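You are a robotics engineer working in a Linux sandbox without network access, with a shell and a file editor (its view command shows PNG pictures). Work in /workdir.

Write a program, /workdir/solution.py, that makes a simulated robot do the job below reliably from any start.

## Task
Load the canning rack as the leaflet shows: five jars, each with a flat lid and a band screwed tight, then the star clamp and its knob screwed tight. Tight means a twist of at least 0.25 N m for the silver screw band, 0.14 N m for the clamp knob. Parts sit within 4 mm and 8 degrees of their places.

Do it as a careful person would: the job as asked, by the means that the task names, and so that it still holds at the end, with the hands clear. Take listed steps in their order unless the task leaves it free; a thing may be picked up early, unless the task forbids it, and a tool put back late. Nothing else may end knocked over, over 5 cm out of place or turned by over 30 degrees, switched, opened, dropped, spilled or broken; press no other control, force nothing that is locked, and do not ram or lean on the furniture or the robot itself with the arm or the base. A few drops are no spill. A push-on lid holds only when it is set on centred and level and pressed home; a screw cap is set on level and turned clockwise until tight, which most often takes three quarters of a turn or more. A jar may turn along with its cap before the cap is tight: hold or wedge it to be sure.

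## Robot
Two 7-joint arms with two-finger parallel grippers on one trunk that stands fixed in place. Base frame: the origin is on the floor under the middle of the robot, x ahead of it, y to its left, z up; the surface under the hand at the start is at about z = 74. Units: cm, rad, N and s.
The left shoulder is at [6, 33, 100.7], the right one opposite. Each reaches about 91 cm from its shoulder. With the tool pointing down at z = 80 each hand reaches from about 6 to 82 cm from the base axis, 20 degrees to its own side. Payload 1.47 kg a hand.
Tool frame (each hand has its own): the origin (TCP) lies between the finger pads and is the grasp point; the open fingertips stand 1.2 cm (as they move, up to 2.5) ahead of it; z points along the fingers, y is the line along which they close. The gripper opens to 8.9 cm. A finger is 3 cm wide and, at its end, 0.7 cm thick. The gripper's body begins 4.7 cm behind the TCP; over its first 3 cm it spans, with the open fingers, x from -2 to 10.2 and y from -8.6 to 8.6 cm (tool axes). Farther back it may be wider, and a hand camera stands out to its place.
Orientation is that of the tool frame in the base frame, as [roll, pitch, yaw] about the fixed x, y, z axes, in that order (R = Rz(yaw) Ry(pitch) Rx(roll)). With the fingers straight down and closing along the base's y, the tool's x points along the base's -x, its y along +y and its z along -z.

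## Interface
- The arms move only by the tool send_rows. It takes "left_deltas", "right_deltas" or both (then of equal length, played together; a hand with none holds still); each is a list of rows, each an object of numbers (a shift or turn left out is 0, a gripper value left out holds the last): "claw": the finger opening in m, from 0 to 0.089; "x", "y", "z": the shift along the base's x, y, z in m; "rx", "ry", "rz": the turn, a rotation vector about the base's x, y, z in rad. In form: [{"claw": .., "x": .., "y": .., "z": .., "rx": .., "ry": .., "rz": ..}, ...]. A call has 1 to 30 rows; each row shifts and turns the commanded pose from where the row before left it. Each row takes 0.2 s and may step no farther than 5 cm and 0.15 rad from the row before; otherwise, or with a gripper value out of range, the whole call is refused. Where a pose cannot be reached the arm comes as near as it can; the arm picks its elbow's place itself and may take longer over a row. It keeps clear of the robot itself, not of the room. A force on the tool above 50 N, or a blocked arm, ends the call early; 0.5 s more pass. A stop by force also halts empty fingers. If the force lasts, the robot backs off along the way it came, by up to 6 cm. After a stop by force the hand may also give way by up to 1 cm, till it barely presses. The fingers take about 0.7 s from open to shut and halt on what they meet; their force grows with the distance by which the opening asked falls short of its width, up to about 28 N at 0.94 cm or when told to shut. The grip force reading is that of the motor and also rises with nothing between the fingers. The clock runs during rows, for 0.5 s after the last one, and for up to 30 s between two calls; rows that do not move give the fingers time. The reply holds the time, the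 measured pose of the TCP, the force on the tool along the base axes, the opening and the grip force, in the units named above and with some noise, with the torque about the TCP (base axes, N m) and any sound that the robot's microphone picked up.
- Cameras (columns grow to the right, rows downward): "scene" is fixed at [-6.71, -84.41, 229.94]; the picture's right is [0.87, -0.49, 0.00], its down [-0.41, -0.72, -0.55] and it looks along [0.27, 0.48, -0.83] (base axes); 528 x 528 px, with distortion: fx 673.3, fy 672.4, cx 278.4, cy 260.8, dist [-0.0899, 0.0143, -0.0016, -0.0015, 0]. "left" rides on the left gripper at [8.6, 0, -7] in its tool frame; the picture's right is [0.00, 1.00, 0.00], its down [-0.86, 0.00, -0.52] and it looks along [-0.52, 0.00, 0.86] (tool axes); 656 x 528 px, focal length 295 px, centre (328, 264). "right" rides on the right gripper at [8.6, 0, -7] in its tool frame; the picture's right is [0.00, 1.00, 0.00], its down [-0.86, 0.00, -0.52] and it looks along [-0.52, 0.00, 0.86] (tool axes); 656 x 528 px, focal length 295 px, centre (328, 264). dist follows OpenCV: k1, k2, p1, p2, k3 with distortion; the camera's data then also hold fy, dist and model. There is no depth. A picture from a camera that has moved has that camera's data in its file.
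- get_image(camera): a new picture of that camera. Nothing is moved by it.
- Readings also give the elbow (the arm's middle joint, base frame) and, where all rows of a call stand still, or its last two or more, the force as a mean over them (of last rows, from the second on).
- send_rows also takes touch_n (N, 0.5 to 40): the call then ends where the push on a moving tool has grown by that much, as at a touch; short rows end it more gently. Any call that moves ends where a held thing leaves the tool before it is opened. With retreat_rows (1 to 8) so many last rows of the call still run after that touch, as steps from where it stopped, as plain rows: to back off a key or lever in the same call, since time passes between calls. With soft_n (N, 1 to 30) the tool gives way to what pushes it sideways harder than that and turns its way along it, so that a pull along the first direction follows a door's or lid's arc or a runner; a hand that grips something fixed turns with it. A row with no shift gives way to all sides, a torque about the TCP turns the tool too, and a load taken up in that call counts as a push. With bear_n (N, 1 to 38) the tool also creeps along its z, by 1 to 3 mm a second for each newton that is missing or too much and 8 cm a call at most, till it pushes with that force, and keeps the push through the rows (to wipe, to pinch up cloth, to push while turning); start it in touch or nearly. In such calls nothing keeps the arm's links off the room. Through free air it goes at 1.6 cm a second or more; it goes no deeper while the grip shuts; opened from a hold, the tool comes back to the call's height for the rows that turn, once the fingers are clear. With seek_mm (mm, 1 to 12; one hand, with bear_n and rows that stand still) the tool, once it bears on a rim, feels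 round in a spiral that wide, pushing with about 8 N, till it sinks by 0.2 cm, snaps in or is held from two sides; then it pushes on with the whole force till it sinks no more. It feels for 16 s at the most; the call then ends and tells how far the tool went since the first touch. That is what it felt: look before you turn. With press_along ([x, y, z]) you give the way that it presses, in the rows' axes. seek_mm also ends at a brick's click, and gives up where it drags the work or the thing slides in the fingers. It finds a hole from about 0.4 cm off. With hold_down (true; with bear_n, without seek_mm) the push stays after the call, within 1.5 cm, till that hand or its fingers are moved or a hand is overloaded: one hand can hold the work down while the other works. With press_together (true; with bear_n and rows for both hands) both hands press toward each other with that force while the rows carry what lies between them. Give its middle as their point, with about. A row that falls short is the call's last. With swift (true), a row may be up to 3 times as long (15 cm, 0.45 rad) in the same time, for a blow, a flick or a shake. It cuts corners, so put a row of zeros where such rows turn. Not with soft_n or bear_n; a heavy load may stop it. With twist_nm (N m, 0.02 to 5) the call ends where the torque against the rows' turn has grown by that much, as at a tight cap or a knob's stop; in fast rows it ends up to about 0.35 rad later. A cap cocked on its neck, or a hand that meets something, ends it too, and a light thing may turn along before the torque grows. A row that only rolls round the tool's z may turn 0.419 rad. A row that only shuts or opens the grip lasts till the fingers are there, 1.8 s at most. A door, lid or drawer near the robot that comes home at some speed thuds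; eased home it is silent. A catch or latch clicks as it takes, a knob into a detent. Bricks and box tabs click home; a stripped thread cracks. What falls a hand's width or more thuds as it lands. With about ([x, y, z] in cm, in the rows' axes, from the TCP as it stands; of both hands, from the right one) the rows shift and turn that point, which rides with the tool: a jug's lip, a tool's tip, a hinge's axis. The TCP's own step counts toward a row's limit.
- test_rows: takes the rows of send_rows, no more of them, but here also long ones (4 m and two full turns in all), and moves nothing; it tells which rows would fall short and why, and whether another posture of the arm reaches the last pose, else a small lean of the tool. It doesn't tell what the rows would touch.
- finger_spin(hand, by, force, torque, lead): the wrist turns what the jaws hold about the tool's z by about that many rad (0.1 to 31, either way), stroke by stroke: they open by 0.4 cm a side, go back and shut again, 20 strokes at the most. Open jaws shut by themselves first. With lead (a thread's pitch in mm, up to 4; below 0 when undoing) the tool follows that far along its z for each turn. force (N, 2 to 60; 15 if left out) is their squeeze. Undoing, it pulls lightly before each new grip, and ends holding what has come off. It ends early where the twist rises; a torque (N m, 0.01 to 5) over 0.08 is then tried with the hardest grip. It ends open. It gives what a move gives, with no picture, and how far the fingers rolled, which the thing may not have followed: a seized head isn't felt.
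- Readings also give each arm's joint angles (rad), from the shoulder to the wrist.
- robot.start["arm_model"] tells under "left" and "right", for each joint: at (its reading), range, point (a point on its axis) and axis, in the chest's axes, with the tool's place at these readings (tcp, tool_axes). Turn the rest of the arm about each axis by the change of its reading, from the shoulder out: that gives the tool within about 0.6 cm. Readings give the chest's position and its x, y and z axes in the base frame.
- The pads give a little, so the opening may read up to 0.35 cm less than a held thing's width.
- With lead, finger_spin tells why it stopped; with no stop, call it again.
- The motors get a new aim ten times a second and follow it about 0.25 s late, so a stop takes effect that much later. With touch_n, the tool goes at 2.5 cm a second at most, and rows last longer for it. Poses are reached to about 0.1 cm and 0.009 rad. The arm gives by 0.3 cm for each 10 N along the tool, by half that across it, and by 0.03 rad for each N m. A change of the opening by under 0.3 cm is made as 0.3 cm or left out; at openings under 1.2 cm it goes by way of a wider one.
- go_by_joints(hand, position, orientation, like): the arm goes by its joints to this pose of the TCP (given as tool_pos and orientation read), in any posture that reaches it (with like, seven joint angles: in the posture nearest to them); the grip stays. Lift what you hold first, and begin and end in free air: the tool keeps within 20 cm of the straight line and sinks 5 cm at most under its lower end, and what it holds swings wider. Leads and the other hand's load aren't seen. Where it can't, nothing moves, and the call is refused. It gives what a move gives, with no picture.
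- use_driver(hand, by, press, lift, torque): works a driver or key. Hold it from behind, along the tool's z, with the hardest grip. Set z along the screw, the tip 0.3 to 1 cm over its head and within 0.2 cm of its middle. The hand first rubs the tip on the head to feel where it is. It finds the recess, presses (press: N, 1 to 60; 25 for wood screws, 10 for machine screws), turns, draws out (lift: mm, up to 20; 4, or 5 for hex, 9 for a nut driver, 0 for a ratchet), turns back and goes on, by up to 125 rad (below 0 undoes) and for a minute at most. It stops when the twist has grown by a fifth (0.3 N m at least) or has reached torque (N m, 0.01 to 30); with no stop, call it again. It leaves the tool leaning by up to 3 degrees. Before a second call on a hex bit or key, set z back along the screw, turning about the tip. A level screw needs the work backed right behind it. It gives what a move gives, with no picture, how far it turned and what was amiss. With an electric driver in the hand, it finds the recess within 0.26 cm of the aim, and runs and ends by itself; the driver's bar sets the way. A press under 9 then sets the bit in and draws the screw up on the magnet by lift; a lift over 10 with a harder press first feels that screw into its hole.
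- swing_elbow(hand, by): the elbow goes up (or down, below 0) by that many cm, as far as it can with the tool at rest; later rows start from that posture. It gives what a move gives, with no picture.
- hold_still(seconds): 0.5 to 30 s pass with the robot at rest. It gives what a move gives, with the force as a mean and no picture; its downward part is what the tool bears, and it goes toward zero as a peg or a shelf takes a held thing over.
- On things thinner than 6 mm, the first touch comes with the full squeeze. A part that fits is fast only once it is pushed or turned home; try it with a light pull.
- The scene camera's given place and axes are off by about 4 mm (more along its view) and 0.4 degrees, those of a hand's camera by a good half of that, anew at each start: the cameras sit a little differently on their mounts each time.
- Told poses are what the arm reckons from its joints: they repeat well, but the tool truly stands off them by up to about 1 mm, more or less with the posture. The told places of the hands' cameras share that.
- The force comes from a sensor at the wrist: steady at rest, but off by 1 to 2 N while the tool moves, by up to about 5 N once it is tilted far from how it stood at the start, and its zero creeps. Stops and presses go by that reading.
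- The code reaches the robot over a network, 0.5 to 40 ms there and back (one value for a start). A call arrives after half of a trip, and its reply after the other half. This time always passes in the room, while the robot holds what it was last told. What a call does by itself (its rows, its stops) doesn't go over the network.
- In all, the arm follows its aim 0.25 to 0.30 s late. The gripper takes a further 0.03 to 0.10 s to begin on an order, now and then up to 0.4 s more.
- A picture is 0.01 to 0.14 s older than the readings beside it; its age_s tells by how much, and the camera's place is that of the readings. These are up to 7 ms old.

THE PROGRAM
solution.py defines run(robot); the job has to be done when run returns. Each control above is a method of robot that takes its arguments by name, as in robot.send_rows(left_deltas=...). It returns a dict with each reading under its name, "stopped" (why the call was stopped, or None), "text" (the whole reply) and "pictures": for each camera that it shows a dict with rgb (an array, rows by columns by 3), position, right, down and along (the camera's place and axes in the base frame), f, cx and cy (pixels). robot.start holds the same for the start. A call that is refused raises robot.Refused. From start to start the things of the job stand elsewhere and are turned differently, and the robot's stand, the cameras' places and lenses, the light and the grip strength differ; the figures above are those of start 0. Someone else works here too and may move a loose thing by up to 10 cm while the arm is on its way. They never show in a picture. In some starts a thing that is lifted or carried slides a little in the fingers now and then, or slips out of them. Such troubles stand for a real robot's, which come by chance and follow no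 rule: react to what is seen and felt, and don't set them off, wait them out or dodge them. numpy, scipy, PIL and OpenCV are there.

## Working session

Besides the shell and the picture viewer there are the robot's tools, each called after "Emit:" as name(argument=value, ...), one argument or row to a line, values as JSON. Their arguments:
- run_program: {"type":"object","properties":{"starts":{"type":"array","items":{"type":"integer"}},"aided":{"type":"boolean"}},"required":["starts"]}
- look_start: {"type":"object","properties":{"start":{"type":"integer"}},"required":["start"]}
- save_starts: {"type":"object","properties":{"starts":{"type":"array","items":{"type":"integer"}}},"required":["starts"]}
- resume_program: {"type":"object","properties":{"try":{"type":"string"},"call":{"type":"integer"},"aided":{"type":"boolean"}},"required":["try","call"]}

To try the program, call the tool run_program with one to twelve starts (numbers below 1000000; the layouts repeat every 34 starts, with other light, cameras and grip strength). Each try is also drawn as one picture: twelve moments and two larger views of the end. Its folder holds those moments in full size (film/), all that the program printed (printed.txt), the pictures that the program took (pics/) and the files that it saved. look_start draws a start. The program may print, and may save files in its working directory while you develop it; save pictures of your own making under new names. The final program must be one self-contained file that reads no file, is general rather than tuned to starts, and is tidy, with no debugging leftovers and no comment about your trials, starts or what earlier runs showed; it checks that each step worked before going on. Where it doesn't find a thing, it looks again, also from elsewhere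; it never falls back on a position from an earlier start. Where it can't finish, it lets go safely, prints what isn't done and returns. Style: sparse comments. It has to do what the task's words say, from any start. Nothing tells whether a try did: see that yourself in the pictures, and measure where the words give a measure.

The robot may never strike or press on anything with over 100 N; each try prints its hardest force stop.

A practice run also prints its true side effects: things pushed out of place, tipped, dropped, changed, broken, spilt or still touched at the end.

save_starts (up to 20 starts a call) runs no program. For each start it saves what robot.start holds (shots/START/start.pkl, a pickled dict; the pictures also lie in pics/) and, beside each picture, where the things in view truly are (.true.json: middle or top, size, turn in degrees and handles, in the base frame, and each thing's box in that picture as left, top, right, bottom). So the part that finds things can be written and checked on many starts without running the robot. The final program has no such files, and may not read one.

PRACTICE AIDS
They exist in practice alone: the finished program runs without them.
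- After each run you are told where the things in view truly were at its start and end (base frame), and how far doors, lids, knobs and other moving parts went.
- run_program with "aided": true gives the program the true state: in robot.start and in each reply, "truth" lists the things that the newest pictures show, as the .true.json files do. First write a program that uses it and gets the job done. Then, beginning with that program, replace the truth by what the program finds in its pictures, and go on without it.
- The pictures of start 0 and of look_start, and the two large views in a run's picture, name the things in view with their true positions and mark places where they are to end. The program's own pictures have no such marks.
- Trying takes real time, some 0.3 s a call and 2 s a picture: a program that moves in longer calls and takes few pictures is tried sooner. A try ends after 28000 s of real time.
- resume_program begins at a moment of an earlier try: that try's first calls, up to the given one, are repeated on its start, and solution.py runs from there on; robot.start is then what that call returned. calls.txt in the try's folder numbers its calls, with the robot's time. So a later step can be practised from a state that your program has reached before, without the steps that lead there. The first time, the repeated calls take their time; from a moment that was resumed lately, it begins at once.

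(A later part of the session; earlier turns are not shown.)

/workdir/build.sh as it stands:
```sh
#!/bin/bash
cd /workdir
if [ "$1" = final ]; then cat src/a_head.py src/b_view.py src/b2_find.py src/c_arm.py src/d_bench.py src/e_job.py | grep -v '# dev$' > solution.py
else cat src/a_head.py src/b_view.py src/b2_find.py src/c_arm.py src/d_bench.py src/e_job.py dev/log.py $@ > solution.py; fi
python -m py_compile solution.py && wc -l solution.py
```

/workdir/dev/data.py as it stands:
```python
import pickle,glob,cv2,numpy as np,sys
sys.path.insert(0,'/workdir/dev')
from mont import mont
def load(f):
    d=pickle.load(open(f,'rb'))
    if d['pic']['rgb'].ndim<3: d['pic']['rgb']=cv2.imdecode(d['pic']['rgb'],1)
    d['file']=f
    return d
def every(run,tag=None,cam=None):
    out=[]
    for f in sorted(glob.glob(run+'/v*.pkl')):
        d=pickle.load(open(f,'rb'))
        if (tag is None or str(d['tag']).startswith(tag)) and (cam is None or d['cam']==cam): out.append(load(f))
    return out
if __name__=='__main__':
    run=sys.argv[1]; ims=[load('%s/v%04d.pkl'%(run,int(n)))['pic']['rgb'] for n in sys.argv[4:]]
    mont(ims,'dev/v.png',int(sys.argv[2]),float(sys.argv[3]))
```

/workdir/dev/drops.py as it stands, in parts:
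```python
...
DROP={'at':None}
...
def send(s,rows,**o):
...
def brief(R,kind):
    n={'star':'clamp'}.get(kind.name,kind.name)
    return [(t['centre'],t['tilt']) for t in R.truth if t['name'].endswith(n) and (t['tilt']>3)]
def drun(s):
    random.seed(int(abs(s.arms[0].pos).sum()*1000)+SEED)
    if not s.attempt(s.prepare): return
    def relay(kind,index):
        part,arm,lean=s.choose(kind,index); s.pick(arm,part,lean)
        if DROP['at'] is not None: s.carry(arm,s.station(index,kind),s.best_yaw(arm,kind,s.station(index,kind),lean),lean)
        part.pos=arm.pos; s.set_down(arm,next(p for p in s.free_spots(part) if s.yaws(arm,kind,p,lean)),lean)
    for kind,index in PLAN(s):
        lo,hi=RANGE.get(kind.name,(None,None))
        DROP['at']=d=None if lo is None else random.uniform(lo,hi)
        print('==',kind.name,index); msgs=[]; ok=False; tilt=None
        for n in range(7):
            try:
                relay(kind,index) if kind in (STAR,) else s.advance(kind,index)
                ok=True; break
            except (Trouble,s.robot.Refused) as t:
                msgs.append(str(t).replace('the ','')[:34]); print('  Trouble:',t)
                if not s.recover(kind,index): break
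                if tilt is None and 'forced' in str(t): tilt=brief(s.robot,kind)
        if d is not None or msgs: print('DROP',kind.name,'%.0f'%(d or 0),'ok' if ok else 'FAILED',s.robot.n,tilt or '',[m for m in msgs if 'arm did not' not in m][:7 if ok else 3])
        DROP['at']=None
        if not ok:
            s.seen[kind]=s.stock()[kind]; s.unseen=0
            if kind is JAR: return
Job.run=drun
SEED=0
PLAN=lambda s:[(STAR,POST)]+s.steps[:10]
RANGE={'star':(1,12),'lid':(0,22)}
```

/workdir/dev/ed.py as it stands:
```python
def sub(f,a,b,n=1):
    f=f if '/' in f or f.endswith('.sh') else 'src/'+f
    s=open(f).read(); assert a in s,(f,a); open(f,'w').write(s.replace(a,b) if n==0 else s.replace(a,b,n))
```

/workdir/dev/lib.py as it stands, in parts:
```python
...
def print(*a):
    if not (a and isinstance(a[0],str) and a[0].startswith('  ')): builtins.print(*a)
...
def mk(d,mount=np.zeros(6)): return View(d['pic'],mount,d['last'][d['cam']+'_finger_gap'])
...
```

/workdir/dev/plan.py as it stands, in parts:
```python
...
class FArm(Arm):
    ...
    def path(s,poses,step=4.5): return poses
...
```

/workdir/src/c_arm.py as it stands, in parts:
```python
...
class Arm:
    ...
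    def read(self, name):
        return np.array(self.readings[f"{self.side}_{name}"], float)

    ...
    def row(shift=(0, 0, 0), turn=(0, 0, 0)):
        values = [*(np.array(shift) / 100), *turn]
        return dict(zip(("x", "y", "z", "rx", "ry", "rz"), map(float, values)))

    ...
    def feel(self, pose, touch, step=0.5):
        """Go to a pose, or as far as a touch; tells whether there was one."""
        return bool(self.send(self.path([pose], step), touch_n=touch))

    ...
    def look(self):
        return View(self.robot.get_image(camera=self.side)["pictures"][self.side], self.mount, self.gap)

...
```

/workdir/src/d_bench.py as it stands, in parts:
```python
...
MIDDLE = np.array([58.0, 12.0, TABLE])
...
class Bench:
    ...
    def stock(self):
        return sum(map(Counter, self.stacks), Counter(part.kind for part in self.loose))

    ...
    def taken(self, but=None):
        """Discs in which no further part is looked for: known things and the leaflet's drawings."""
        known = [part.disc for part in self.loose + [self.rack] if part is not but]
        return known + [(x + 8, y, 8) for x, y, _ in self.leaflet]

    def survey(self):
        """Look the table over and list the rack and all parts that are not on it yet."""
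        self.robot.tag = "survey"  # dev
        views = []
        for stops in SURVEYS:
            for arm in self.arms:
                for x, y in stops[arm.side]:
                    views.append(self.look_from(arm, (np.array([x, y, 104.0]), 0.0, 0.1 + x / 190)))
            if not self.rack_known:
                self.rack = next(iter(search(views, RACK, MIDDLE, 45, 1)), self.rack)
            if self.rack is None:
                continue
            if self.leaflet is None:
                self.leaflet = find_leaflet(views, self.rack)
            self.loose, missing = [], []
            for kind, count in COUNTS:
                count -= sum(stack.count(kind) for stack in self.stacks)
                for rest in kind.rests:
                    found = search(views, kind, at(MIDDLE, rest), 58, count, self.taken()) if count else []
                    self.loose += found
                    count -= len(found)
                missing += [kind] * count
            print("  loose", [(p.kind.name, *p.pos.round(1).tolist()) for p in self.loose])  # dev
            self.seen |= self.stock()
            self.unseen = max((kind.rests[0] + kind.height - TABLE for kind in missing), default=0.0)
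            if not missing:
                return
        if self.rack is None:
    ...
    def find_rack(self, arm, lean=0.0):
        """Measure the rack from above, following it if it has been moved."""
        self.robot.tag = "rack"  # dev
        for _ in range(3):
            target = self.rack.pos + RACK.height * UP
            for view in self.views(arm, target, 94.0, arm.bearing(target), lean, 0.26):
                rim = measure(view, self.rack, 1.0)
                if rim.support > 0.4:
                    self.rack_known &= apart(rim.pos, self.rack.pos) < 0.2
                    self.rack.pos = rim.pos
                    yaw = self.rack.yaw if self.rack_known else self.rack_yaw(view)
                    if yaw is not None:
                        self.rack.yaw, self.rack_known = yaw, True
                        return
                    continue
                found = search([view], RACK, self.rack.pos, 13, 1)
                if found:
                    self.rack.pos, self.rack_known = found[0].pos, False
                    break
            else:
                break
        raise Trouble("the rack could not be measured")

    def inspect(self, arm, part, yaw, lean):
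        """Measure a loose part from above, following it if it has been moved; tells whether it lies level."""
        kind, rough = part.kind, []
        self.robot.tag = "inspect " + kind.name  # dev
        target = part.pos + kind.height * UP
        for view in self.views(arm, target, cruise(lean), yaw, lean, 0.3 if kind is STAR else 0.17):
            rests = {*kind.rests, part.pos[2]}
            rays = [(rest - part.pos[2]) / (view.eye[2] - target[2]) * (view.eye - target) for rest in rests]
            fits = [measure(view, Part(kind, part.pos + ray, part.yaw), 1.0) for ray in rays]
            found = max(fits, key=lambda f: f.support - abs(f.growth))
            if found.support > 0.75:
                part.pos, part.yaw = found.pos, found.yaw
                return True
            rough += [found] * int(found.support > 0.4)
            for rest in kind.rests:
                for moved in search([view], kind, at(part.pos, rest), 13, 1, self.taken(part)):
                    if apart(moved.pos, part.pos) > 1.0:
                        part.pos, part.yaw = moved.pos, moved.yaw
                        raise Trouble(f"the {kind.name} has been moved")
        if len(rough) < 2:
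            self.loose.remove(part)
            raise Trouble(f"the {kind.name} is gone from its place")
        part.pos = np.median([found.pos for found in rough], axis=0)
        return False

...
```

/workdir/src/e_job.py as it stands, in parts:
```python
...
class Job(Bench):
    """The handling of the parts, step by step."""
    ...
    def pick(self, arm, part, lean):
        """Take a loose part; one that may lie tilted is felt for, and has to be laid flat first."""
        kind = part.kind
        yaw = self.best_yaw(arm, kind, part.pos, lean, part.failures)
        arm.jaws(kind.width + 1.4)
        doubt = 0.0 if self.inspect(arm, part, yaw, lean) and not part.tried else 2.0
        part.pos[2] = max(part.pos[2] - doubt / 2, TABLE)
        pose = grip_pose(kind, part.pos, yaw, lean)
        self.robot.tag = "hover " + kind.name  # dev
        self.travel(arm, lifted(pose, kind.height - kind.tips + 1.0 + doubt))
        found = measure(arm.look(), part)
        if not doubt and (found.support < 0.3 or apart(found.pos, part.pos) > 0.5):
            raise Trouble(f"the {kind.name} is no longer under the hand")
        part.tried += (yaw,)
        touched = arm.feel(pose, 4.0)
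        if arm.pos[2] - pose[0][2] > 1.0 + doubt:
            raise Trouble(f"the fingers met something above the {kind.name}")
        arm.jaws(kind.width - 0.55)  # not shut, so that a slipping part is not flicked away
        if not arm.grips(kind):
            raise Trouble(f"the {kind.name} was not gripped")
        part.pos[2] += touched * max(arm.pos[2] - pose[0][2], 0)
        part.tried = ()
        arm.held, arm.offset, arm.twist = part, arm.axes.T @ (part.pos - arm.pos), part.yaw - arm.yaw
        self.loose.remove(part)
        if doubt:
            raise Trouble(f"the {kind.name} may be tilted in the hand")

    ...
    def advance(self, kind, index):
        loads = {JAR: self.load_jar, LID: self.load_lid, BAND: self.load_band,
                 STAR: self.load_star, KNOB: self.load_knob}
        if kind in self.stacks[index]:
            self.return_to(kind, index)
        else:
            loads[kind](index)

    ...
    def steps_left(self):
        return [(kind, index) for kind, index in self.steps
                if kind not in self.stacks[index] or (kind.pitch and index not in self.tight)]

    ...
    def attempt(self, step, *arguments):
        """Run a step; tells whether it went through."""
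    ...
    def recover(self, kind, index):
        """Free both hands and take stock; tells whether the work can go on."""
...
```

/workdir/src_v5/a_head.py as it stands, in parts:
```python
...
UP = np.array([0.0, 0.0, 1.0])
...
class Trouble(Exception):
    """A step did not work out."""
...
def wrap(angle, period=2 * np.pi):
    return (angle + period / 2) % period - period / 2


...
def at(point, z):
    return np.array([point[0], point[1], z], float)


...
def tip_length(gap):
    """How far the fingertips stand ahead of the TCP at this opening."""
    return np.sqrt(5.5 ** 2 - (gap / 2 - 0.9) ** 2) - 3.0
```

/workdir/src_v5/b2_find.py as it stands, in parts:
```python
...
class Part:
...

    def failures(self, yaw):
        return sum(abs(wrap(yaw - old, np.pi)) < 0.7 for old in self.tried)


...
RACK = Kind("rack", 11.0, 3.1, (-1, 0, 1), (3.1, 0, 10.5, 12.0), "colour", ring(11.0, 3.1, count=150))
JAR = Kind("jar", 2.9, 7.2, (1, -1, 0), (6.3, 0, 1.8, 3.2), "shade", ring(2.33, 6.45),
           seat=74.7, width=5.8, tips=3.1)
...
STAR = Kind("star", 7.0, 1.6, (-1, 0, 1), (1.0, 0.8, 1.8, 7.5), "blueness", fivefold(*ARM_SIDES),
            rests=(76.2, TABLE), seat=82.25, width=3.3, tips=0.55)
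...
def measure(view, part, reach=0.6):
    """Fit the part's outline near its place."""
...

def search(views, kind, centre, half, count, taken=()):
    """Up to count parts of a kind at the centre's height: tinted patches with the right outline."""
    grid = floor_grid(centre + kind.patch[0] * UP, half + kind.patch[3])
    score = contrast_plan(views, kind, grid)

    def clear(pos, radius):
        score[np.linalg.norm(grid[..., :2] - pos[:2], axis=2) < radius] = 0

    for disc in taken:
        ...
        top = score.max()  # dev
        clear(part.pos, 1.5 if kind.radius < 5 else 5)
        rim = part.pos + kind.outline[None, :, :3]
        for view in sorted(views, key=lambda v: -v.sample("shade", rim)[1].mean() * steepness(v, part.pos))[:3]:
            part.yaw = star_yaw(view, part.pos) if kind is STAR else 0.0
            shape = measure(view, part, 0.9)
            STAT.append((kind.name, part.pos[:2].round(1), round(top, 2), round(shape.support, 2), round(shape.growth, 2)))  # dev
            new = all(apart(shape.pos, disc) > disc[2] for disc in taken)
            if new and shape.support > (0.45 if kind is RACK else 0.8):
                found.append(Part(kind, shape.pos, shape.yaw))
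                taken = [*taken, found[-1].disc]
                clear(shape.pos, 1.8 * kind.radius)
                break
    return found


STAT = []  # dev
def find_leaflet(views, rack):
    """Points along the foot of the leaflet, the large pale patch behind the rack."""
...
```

```bash
cd /workdir && cat dev/lib.py; cat > dev/t.py <<'E'
from lib import *
exec(open('/workdir/src/d_bench.py').read())
from multiprocessing import Pool
def one(run):
    D=every(run,'survey'); V=[mk(d) for d in D[:6]]
    rack=search(V,RACK,MIDDLE,45,1)[0]; leaf=find_leaflet(V,rack)
    V=[mk(d) for d in D[6:18]]; out=[run,str(len(D))]
    out.append(str([(t['centre'],t['tilt']) for t in D[8]['truth'] or [] if 'clamp' in t['name'] and 'knob' not in t['name']]))
    for rest in STAR.rests:
        STAT.clear(); search(V,STAR,at(MIDDLE,rest),58,1,[rack.disc]+[(x+8,y,8) for x,y,_ in leaf])
        out.append(' '.join('%s %.2f/%.2f'%(s[1],s[2],s[3]) for s in STAT[:9]))
    return '\n  '.join(out)
for s in Pool(4).map(one,['/workdir/runs/037_start%d'%s for s in (10,26,27,12)]): print(s)
E
cd dev && python t.py
```

```text
import sys,builtins; sys.path.insert(0,'/workdir/dev')
from data import *; from geo import top,side,plane
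def print(*a):
    if not (a and isinstance(a[0],str) and a[0].startswith('  ')): builtins.print(*a)
for f in ('a_head','b_view','b2_find','c_arm'): exec(open('/workdir/src/%s.py'%f).read())
np.set_printoptions(precision=3,suppress=True,linewidth=200)
def mk(d,mount=np.zeros(6)): return View(d['pic'],mount,d['last'][d['cam']+'_finger_gap'])
def tr(d,n): return [t for t in d['truth'] if n in t['name']]
def near(d,n,p=None):
    p=d['pic']['position'] if p is None else p
    return min(tr(d,n),key=lambda t:apart(t['centre'],p))
NAMES={'rack':'rack','jar':'jar','lid':'lid','band':'band','star':'clamp','knob':'knob'}
/workdir/runs/037_start10
  120
  [([65.6, 30.1, 77.0], 22)]
  [65.2 30.2] 2.10/0.57 [65.2 30.2] 2.10/0.61 [65.2 30.2] 2.10/0.56 [64.2 35.2] 0.97/0.17 [64.2 35.2] 0.97/0.12 [64.2 35.2] 0.97/0.25 [ 85.8 -53.5] 0.93/0.25 [ 85.8 -53.5] 0.93/0.00 [ 85.8 -53.5] 0.93/0.00
  [65.5 30.5] 1.83/0.56 [65.5 30.5] 1.83/0.62 [65.5 30.5] 1.83/0.38 [65.  35.5] 0.78/0.11 [65.  35.5] 0.78/0.19 [65.  35.5] 0.78/0.16 [ 60.2 -28.5] 0.69/0.18 [ 60.2 -28.5] 0.69/0.12 [ 60.2 -28.5] 0.69/0.16
/workdir/runs/037_start26
  150
  [([68.9, 39.1, 76.4], 17)]
  [68.5 39.2] 2.03/0.76 [68.5 39.2] 2.03/0.67 [68.5 39.2] 2.03/0.69 [ 88.5 -47.8] 1.28/0.17 [ 88.5 -47.8] 1.28/0.00 [ 88.5 -47.8] 1.28/0.00 [ 75.2 -46.2] 0.70/0.00 [ 75.2 -46.2] 0.70/0.07 [ 75.2 -46.2] 0.70/0.00
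  [69.  39.2] 2.10/0.79 [69.  39.2] 2.10/0.73 [69.  39.2] 2.10/0.71 [ 89. -49.] 1.15/0.16 [ 89. -49.] 1.15/0.09 [ 89. -49.] 1.15/0.00 [ 92.5 -45. ] 0.79/0.00 [ 92.5 -45. ] 0.79/0.14 [ 92.5 -45. ] 0.79/0.00
/workdir/runs/037_start27
  90
  [([67.9, 34.6, 76.5], 16)]
  [67.5 34.5] 2.27/0.67 [67.5 34.5] 2.27/0.72 [67.5 34.5] 2.27/0.65 [65.2 39. ] 0.96/0.20 [65.2 39. ] 0.96/0.17 [65.2 39. ] 0.96/0.24 [65.5 29.8] 0.86/0.18 [65.5 29.8] 0.86/0.17 [65.5 29.8] 0.86/0.13
  [67.5 34.2] 2.37/0.76 [67.5 34.2] 2.37/0.73 [67.5 34.2] 2.37/0.67 [71.2 37.8] 0.91/0.16 [71.2 37.8] 0.91/0.23 [71.2 37.8] 0.91/0.26 [66.2 39.2] 0.84/0.13 [66.2 39.2] 0.84/0.12 [66.2 39.2] 0.84/0.18
/workdir/runs/037_start12
  48
  [([64.5, 36.0, 76.1], 13)]
  [64.5 36.5] 1.94/0.71 [64.5 36.5] 1.94/0.91
  [64.2 35.5] 2.14/0.78 [64.2 35.5] 2.14/0.86
```

```bash
cd /workdir && cp -r src src_v6 && cat > dev/t.py <<'E'
import sys; sys.path.insert(0,'dev')
from ed import sub
f='src/b2_find.py'
sub(f,"""    def failures(self, yaw):
        return sum(abs(wrap(yaw - old, np.pi)) < 0.7 for old in self.tried)
""","""    def failures(self, yaw):
        return sum(np.cos(yaw - old) ** 4 for old in self.tried)
""")
sub(f,"def search(views, kind, centre, half, count, taken=()):","def search(views, kind, centre, half, count, taken=(), least=0.8):")
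sub(f,"if new and shape.support > (0.45 if kind is RACK else 0.8):","if new and shape.support > least:")
f='src/d_bench.py'
sub(f,"search(views, RACK, MIDDLE, 45, 1))","search(views, RACK, MIDDLE, 45, 1, least=0.45))")
sub(f,"search([view], RACK, self.rack.pos, 13, 1)","search([view], RACK, self.rack.pos, 13, 1, least=0.45)")
sub(f,"""                for rest in kind.rests:
                    found = search(views, kind, at(MIDDLE, rest), 58, count, self.taken()) if count else []
""","""                tilted = [(kind.rests[0], 0.45)] if kind is STAR else []
                for rest, least in [(rest, 0.8) for rest in kind.rests] + tilted:
                    found = search(views, kind, at(MIDDLE, rest), 58, count, self.taken(), least) if count else []
""")
sub(f,"part.pos, part.yaw = moved.pos, moved.yaw\n","part.pos, part.yaw, part.tried = moved.pos, moved.yaw, ()\n")
f='src/e_job.py'
sub(f,"""        found = measure(arm.look(), part)
        if not doubt and""","""        part.tried += (yaw,)
        found = measure(arm.look(), part)
        if not doubt and""")
sub(f,"""        part.tried += (yaw,)
        touched = arm.feel(pose, 4.0)
        if arm.pos[2] - pose[0][2] > 1.0 + doubt:
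            raise Trouble(f"the fingers met something above the {kind.name}")
""","""        touched = arm.feel(pose, 4.0)
        if arm.pos[2] - pose[0][2] > 1.0 + doubt:
            raise Trouble(f"the fingers met something above the {kind.name}")
        if touched:  # the fingertips reach farther as they close, and would drag what they stand on
            arm.send([arm.row((tip_length(kind.width) - tip_length(arm.gap) + 0.05) * UP), {}])
""")
E
python dev/t.py; diff -r src_v6 src; grep -h "DROP lid" runs/037_*/printed.txt | cut -c1-200
```

```text
diff -r src_v6/b2_find.py src/b2_find.py
35c35
<         return sum(abs(wrap(yaw - old, np.pi)) < 0.7 for old in self.tried)
---
>         return sum(np.cos(yaw - old) ** 4 for old in self.tried)
127c127
< def search(views, kind, centre, half, count, taken=()):
---
> def search(views, kind, centre, half, count, taken=(), least=0.8):
150c150
<             if new and shape.support > (0.45 if kind is RACK else 0.8):
---
>             if new and shape.support > least:
diff -r src_v6/d_bench.py src/d_bench.py
204c204
<                 self.rack = next(iter(search(views, RACK, MIDDLE, 45, 1)), self.rack)
---
>                 self.rack = next(iter(search(views, RACK, MIDDLE, 45, 1, least=0.45)), self.rack)
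212,213c212,214
<                 for rest in kind.rests:
<                     found = search(views, kind, at(MIDDLE, rest), 58, count, self.taken()) if count else []
---
>                 tilted = [(kind.rests[0], 0.45)] if kind is STAR else []
>                 for rest, least in [(rest, 0.8) for rest in kind.rests] + tilted:
>                     found = search(views, kind, at(MIDDLE, rest), 58, count, self.taken(), least) if count else []
285c286
<                 found = search([view], RACK, self.rack.pos, 13, 1)
---
>                 found = search([view], RACK, self.rack.pos, 13, 1, least=0.45)
310c311
<                         part.pos, part.yaw = moved.pos, moved.yaw
---
>                         part.pos, part.yaw, part.tried = moved.pos, moved.yaw, ()
diff -r src_v6/e_job.py src/e_job.py
27a28
>         part.tried += (yaw,)
31d31
<         part.tried += (yaw,)
34a35,36
>         if touched:  # the fingertips reach farther as they close, and would drag what they stand on
>             arm.send([arm.row((tip_length(kind.width) - tip_length(arm.gap) + 0.05) * UP), {}])
DROP lid 13 FAILED 334 [([49.3, -8.4, 74.9], 22)] ['lid is no longer under hand', 'lid is no longer under hand', 'lid was not gripped']
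DROP lid 4 FAILED 432  ['lid was not gripped', 'lid was not gripped', 'lid was not gripped']
DROP lid 22 FAILED 530  ['lid was not gripped', 'lid was not gripped', 'lid was not gripped']
DROP lid 16 FAILED 628  ['lid was not gripped', 'lid was not gripped', 'lid was not gripped']
DROP lid 4 FAILED 726  ['lid was not gripped', 'lid was not gripped', 'lid was not gripped']
DROP lid 17 ok 617  []
DROP lid 16 ok 703  ['lid did not get through to its pla']
DROP lid 3 ok 795 [([66.8, 5.1, 74.9], 24)] ['lid may be tilted in hand']
DROP lid 8 ok 926  ['fingers met something above lid', 'lid was not gripped', 'lid may be tilted in hand']
DROP lid 15 ok 1041 [([61.9, -15.6, 75.4], 11)] ['fingers met something above lid', 'lid was not gripped', 'lid may be tilted in hand']
DROP lid 18 ok 433  ['lid was not gripped', 'lid was not gripped', 'lid may be tilted in hand']
DROP lid 4 ok 553 [([62.5, -10.8, 75.4], 11)] ['lid was not gripped', 'lid was not gripped', 'lid may be tilted in hand']
DROP lid 1 ok 620  []
DROP lid 3 ok 686  []
DROP lid 5 ok 752  []
DROP lid 22 ok 359  []
DROP lid 13 FAILED 491  ['lid did not get through to its pla', 'lid was not gripped', 'lid was not gripped']
DROP lid 8 FAILED 589  ['lid was not gripped', 'lid was not gripped', 'lid was not gripped']
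DROP lid 18 FAILED 685  ['lid was not gripped', 'lid was not gripped', 'lid was not gripped']
DROP lid 2 FAILED 777  ['lid was not gripped', 'lid was not gripped', 'lid was not gripped']
DROP lid 2 ok 426  []
DROP lid 12 ok 507  ['lid did not get through to its pla']
DROP lid 19 ok 643  ['lid was not gripped', 'lid may be tilted in hand', 'lid is no longer under hand', 'lid has been moved']
DROP lid 17 ok 797  ['fingers met something above lid', 'lid was not gripped', 'lid was not gripped', 'lid may be tilted in hand', 'lid has been moved']
DROP lid 1 ok 879  []
DROP lid 10 ok 566  ['lid was not gripped', 'lid may be tilted in hand']
DROP lid 19 ok 650  []
DROP lid 13 ok 789  ['lid was not gripped', 'lid was not gripped', 'lid was not gripped', 'lid may be tilted in hand']
DROP lid 18 ok 909  ['lid was not gripped', 'lid may be tilted in hand']
DROP lid 10 ok 1056 [([71.5, -9.7, 75.3], 10)] []
DROP lid 18 FAILED 601  ['lid was not gripped', 'lid was not gripped', 'lid was not gripped']
DROP lid 15 FAILED 699  ['lid was not gripped', 'lid was not gripped', 'lid was not gripped']
DROP lid 0 FAILED 797  ['lid was not gripped', 'lid was not gripped', 'lid was not gripped']
DROP lid 10 FAILED 895  ['lid was not gripped', 'lid was not gripped', 'lid was not gripped']
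DROP lid 19 FAILED 993  ['lid was not gripped', 'lid was not gripped', 'lid was not gripped']
DROP lid 14 ok 313  []
DROP lid 8 ok 427 [([54.2, 15.6, 82.0], 5)] ['fingers met something above lid', 'lid was not gripped', 'lid may be tilted in hand']
DROP lid 17 ok 543 [([54.2, 15.6, 82.0], 5), ([53.5, -10.9, 74.2], 180)] ['a lid is nowhere to be seen']
DROP lid 17 FAILED 745 [([54.2, 15.6, 82.0], 5), ([53.5, -10.9, 74.2], 180), ([62.9, -16.0, 75.6], 19)] ['a lid is nowhere to be seen', 'a lid is nowhere to be seen', 'fingers met something above lid'
DROP lid 15 ok 763  []
```

```bash
cd /workdir && python - <<'E'
s=open('dev/drops.py').read()
head=s[:s.index('def drun')]
open('dev/drops2.py','w').write(head+'''def drun(s):
    random.seed(int(abs(s.arms[0].pos).sum()*1000)+SEED)
    if not s.attempt(s.prepare): return
    skip=set()
    for k,(kind,index) in enumerate(s.steps):
        if index in skip: continue
        DROP['at']=d=random.uniform(*RANGE[k]) if k in RANGE else None
        print('==',kind.name,index); msgs=[]; ok=False; tilt=None; n0=s.robot.n
        for n in range(7):
            try:
                s.advance(kind,index)
            except (Trouble,s.robot.Refused) as t:
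                msgs.append(str(t).replace('the ','')[:34]); print('  Trouble:',t)
                if not s.recover(kind,index): break
                if tilt is None and 'forced' in str(t): tilt=brief(s.robot,kind)
            if (kind,index) not in s.steps_left(): ok=True; break
        if d is not None or msgs: print('DROP',kind.name,'%.0f'%(d or 0),'ok' if ok else 'FAILED',n0,tilt or '',[m for m in msgs if 'arm did not' not in m])
        DROP['at']=None
        if not ok:
            s.loose=[p for p in s.loose if not p.tried]
            s.seen[kind]=s.stock()[kind]; s.unseen=0; skip.add(index)
            if kind is JAR: return
    for arm in s.arms: s.attempt(s.park,arm)
    print('left',[(k.name,i) for k,i in s.steps_left()])
Job.run=drun
SEED=1
RANGE={8:(8,22),9:(8,22),14:(0,20),15:(5,11),16:(0,15)}
''')
E
./build.sh dev/drops2.py
```

```text
1367 solution.py
```

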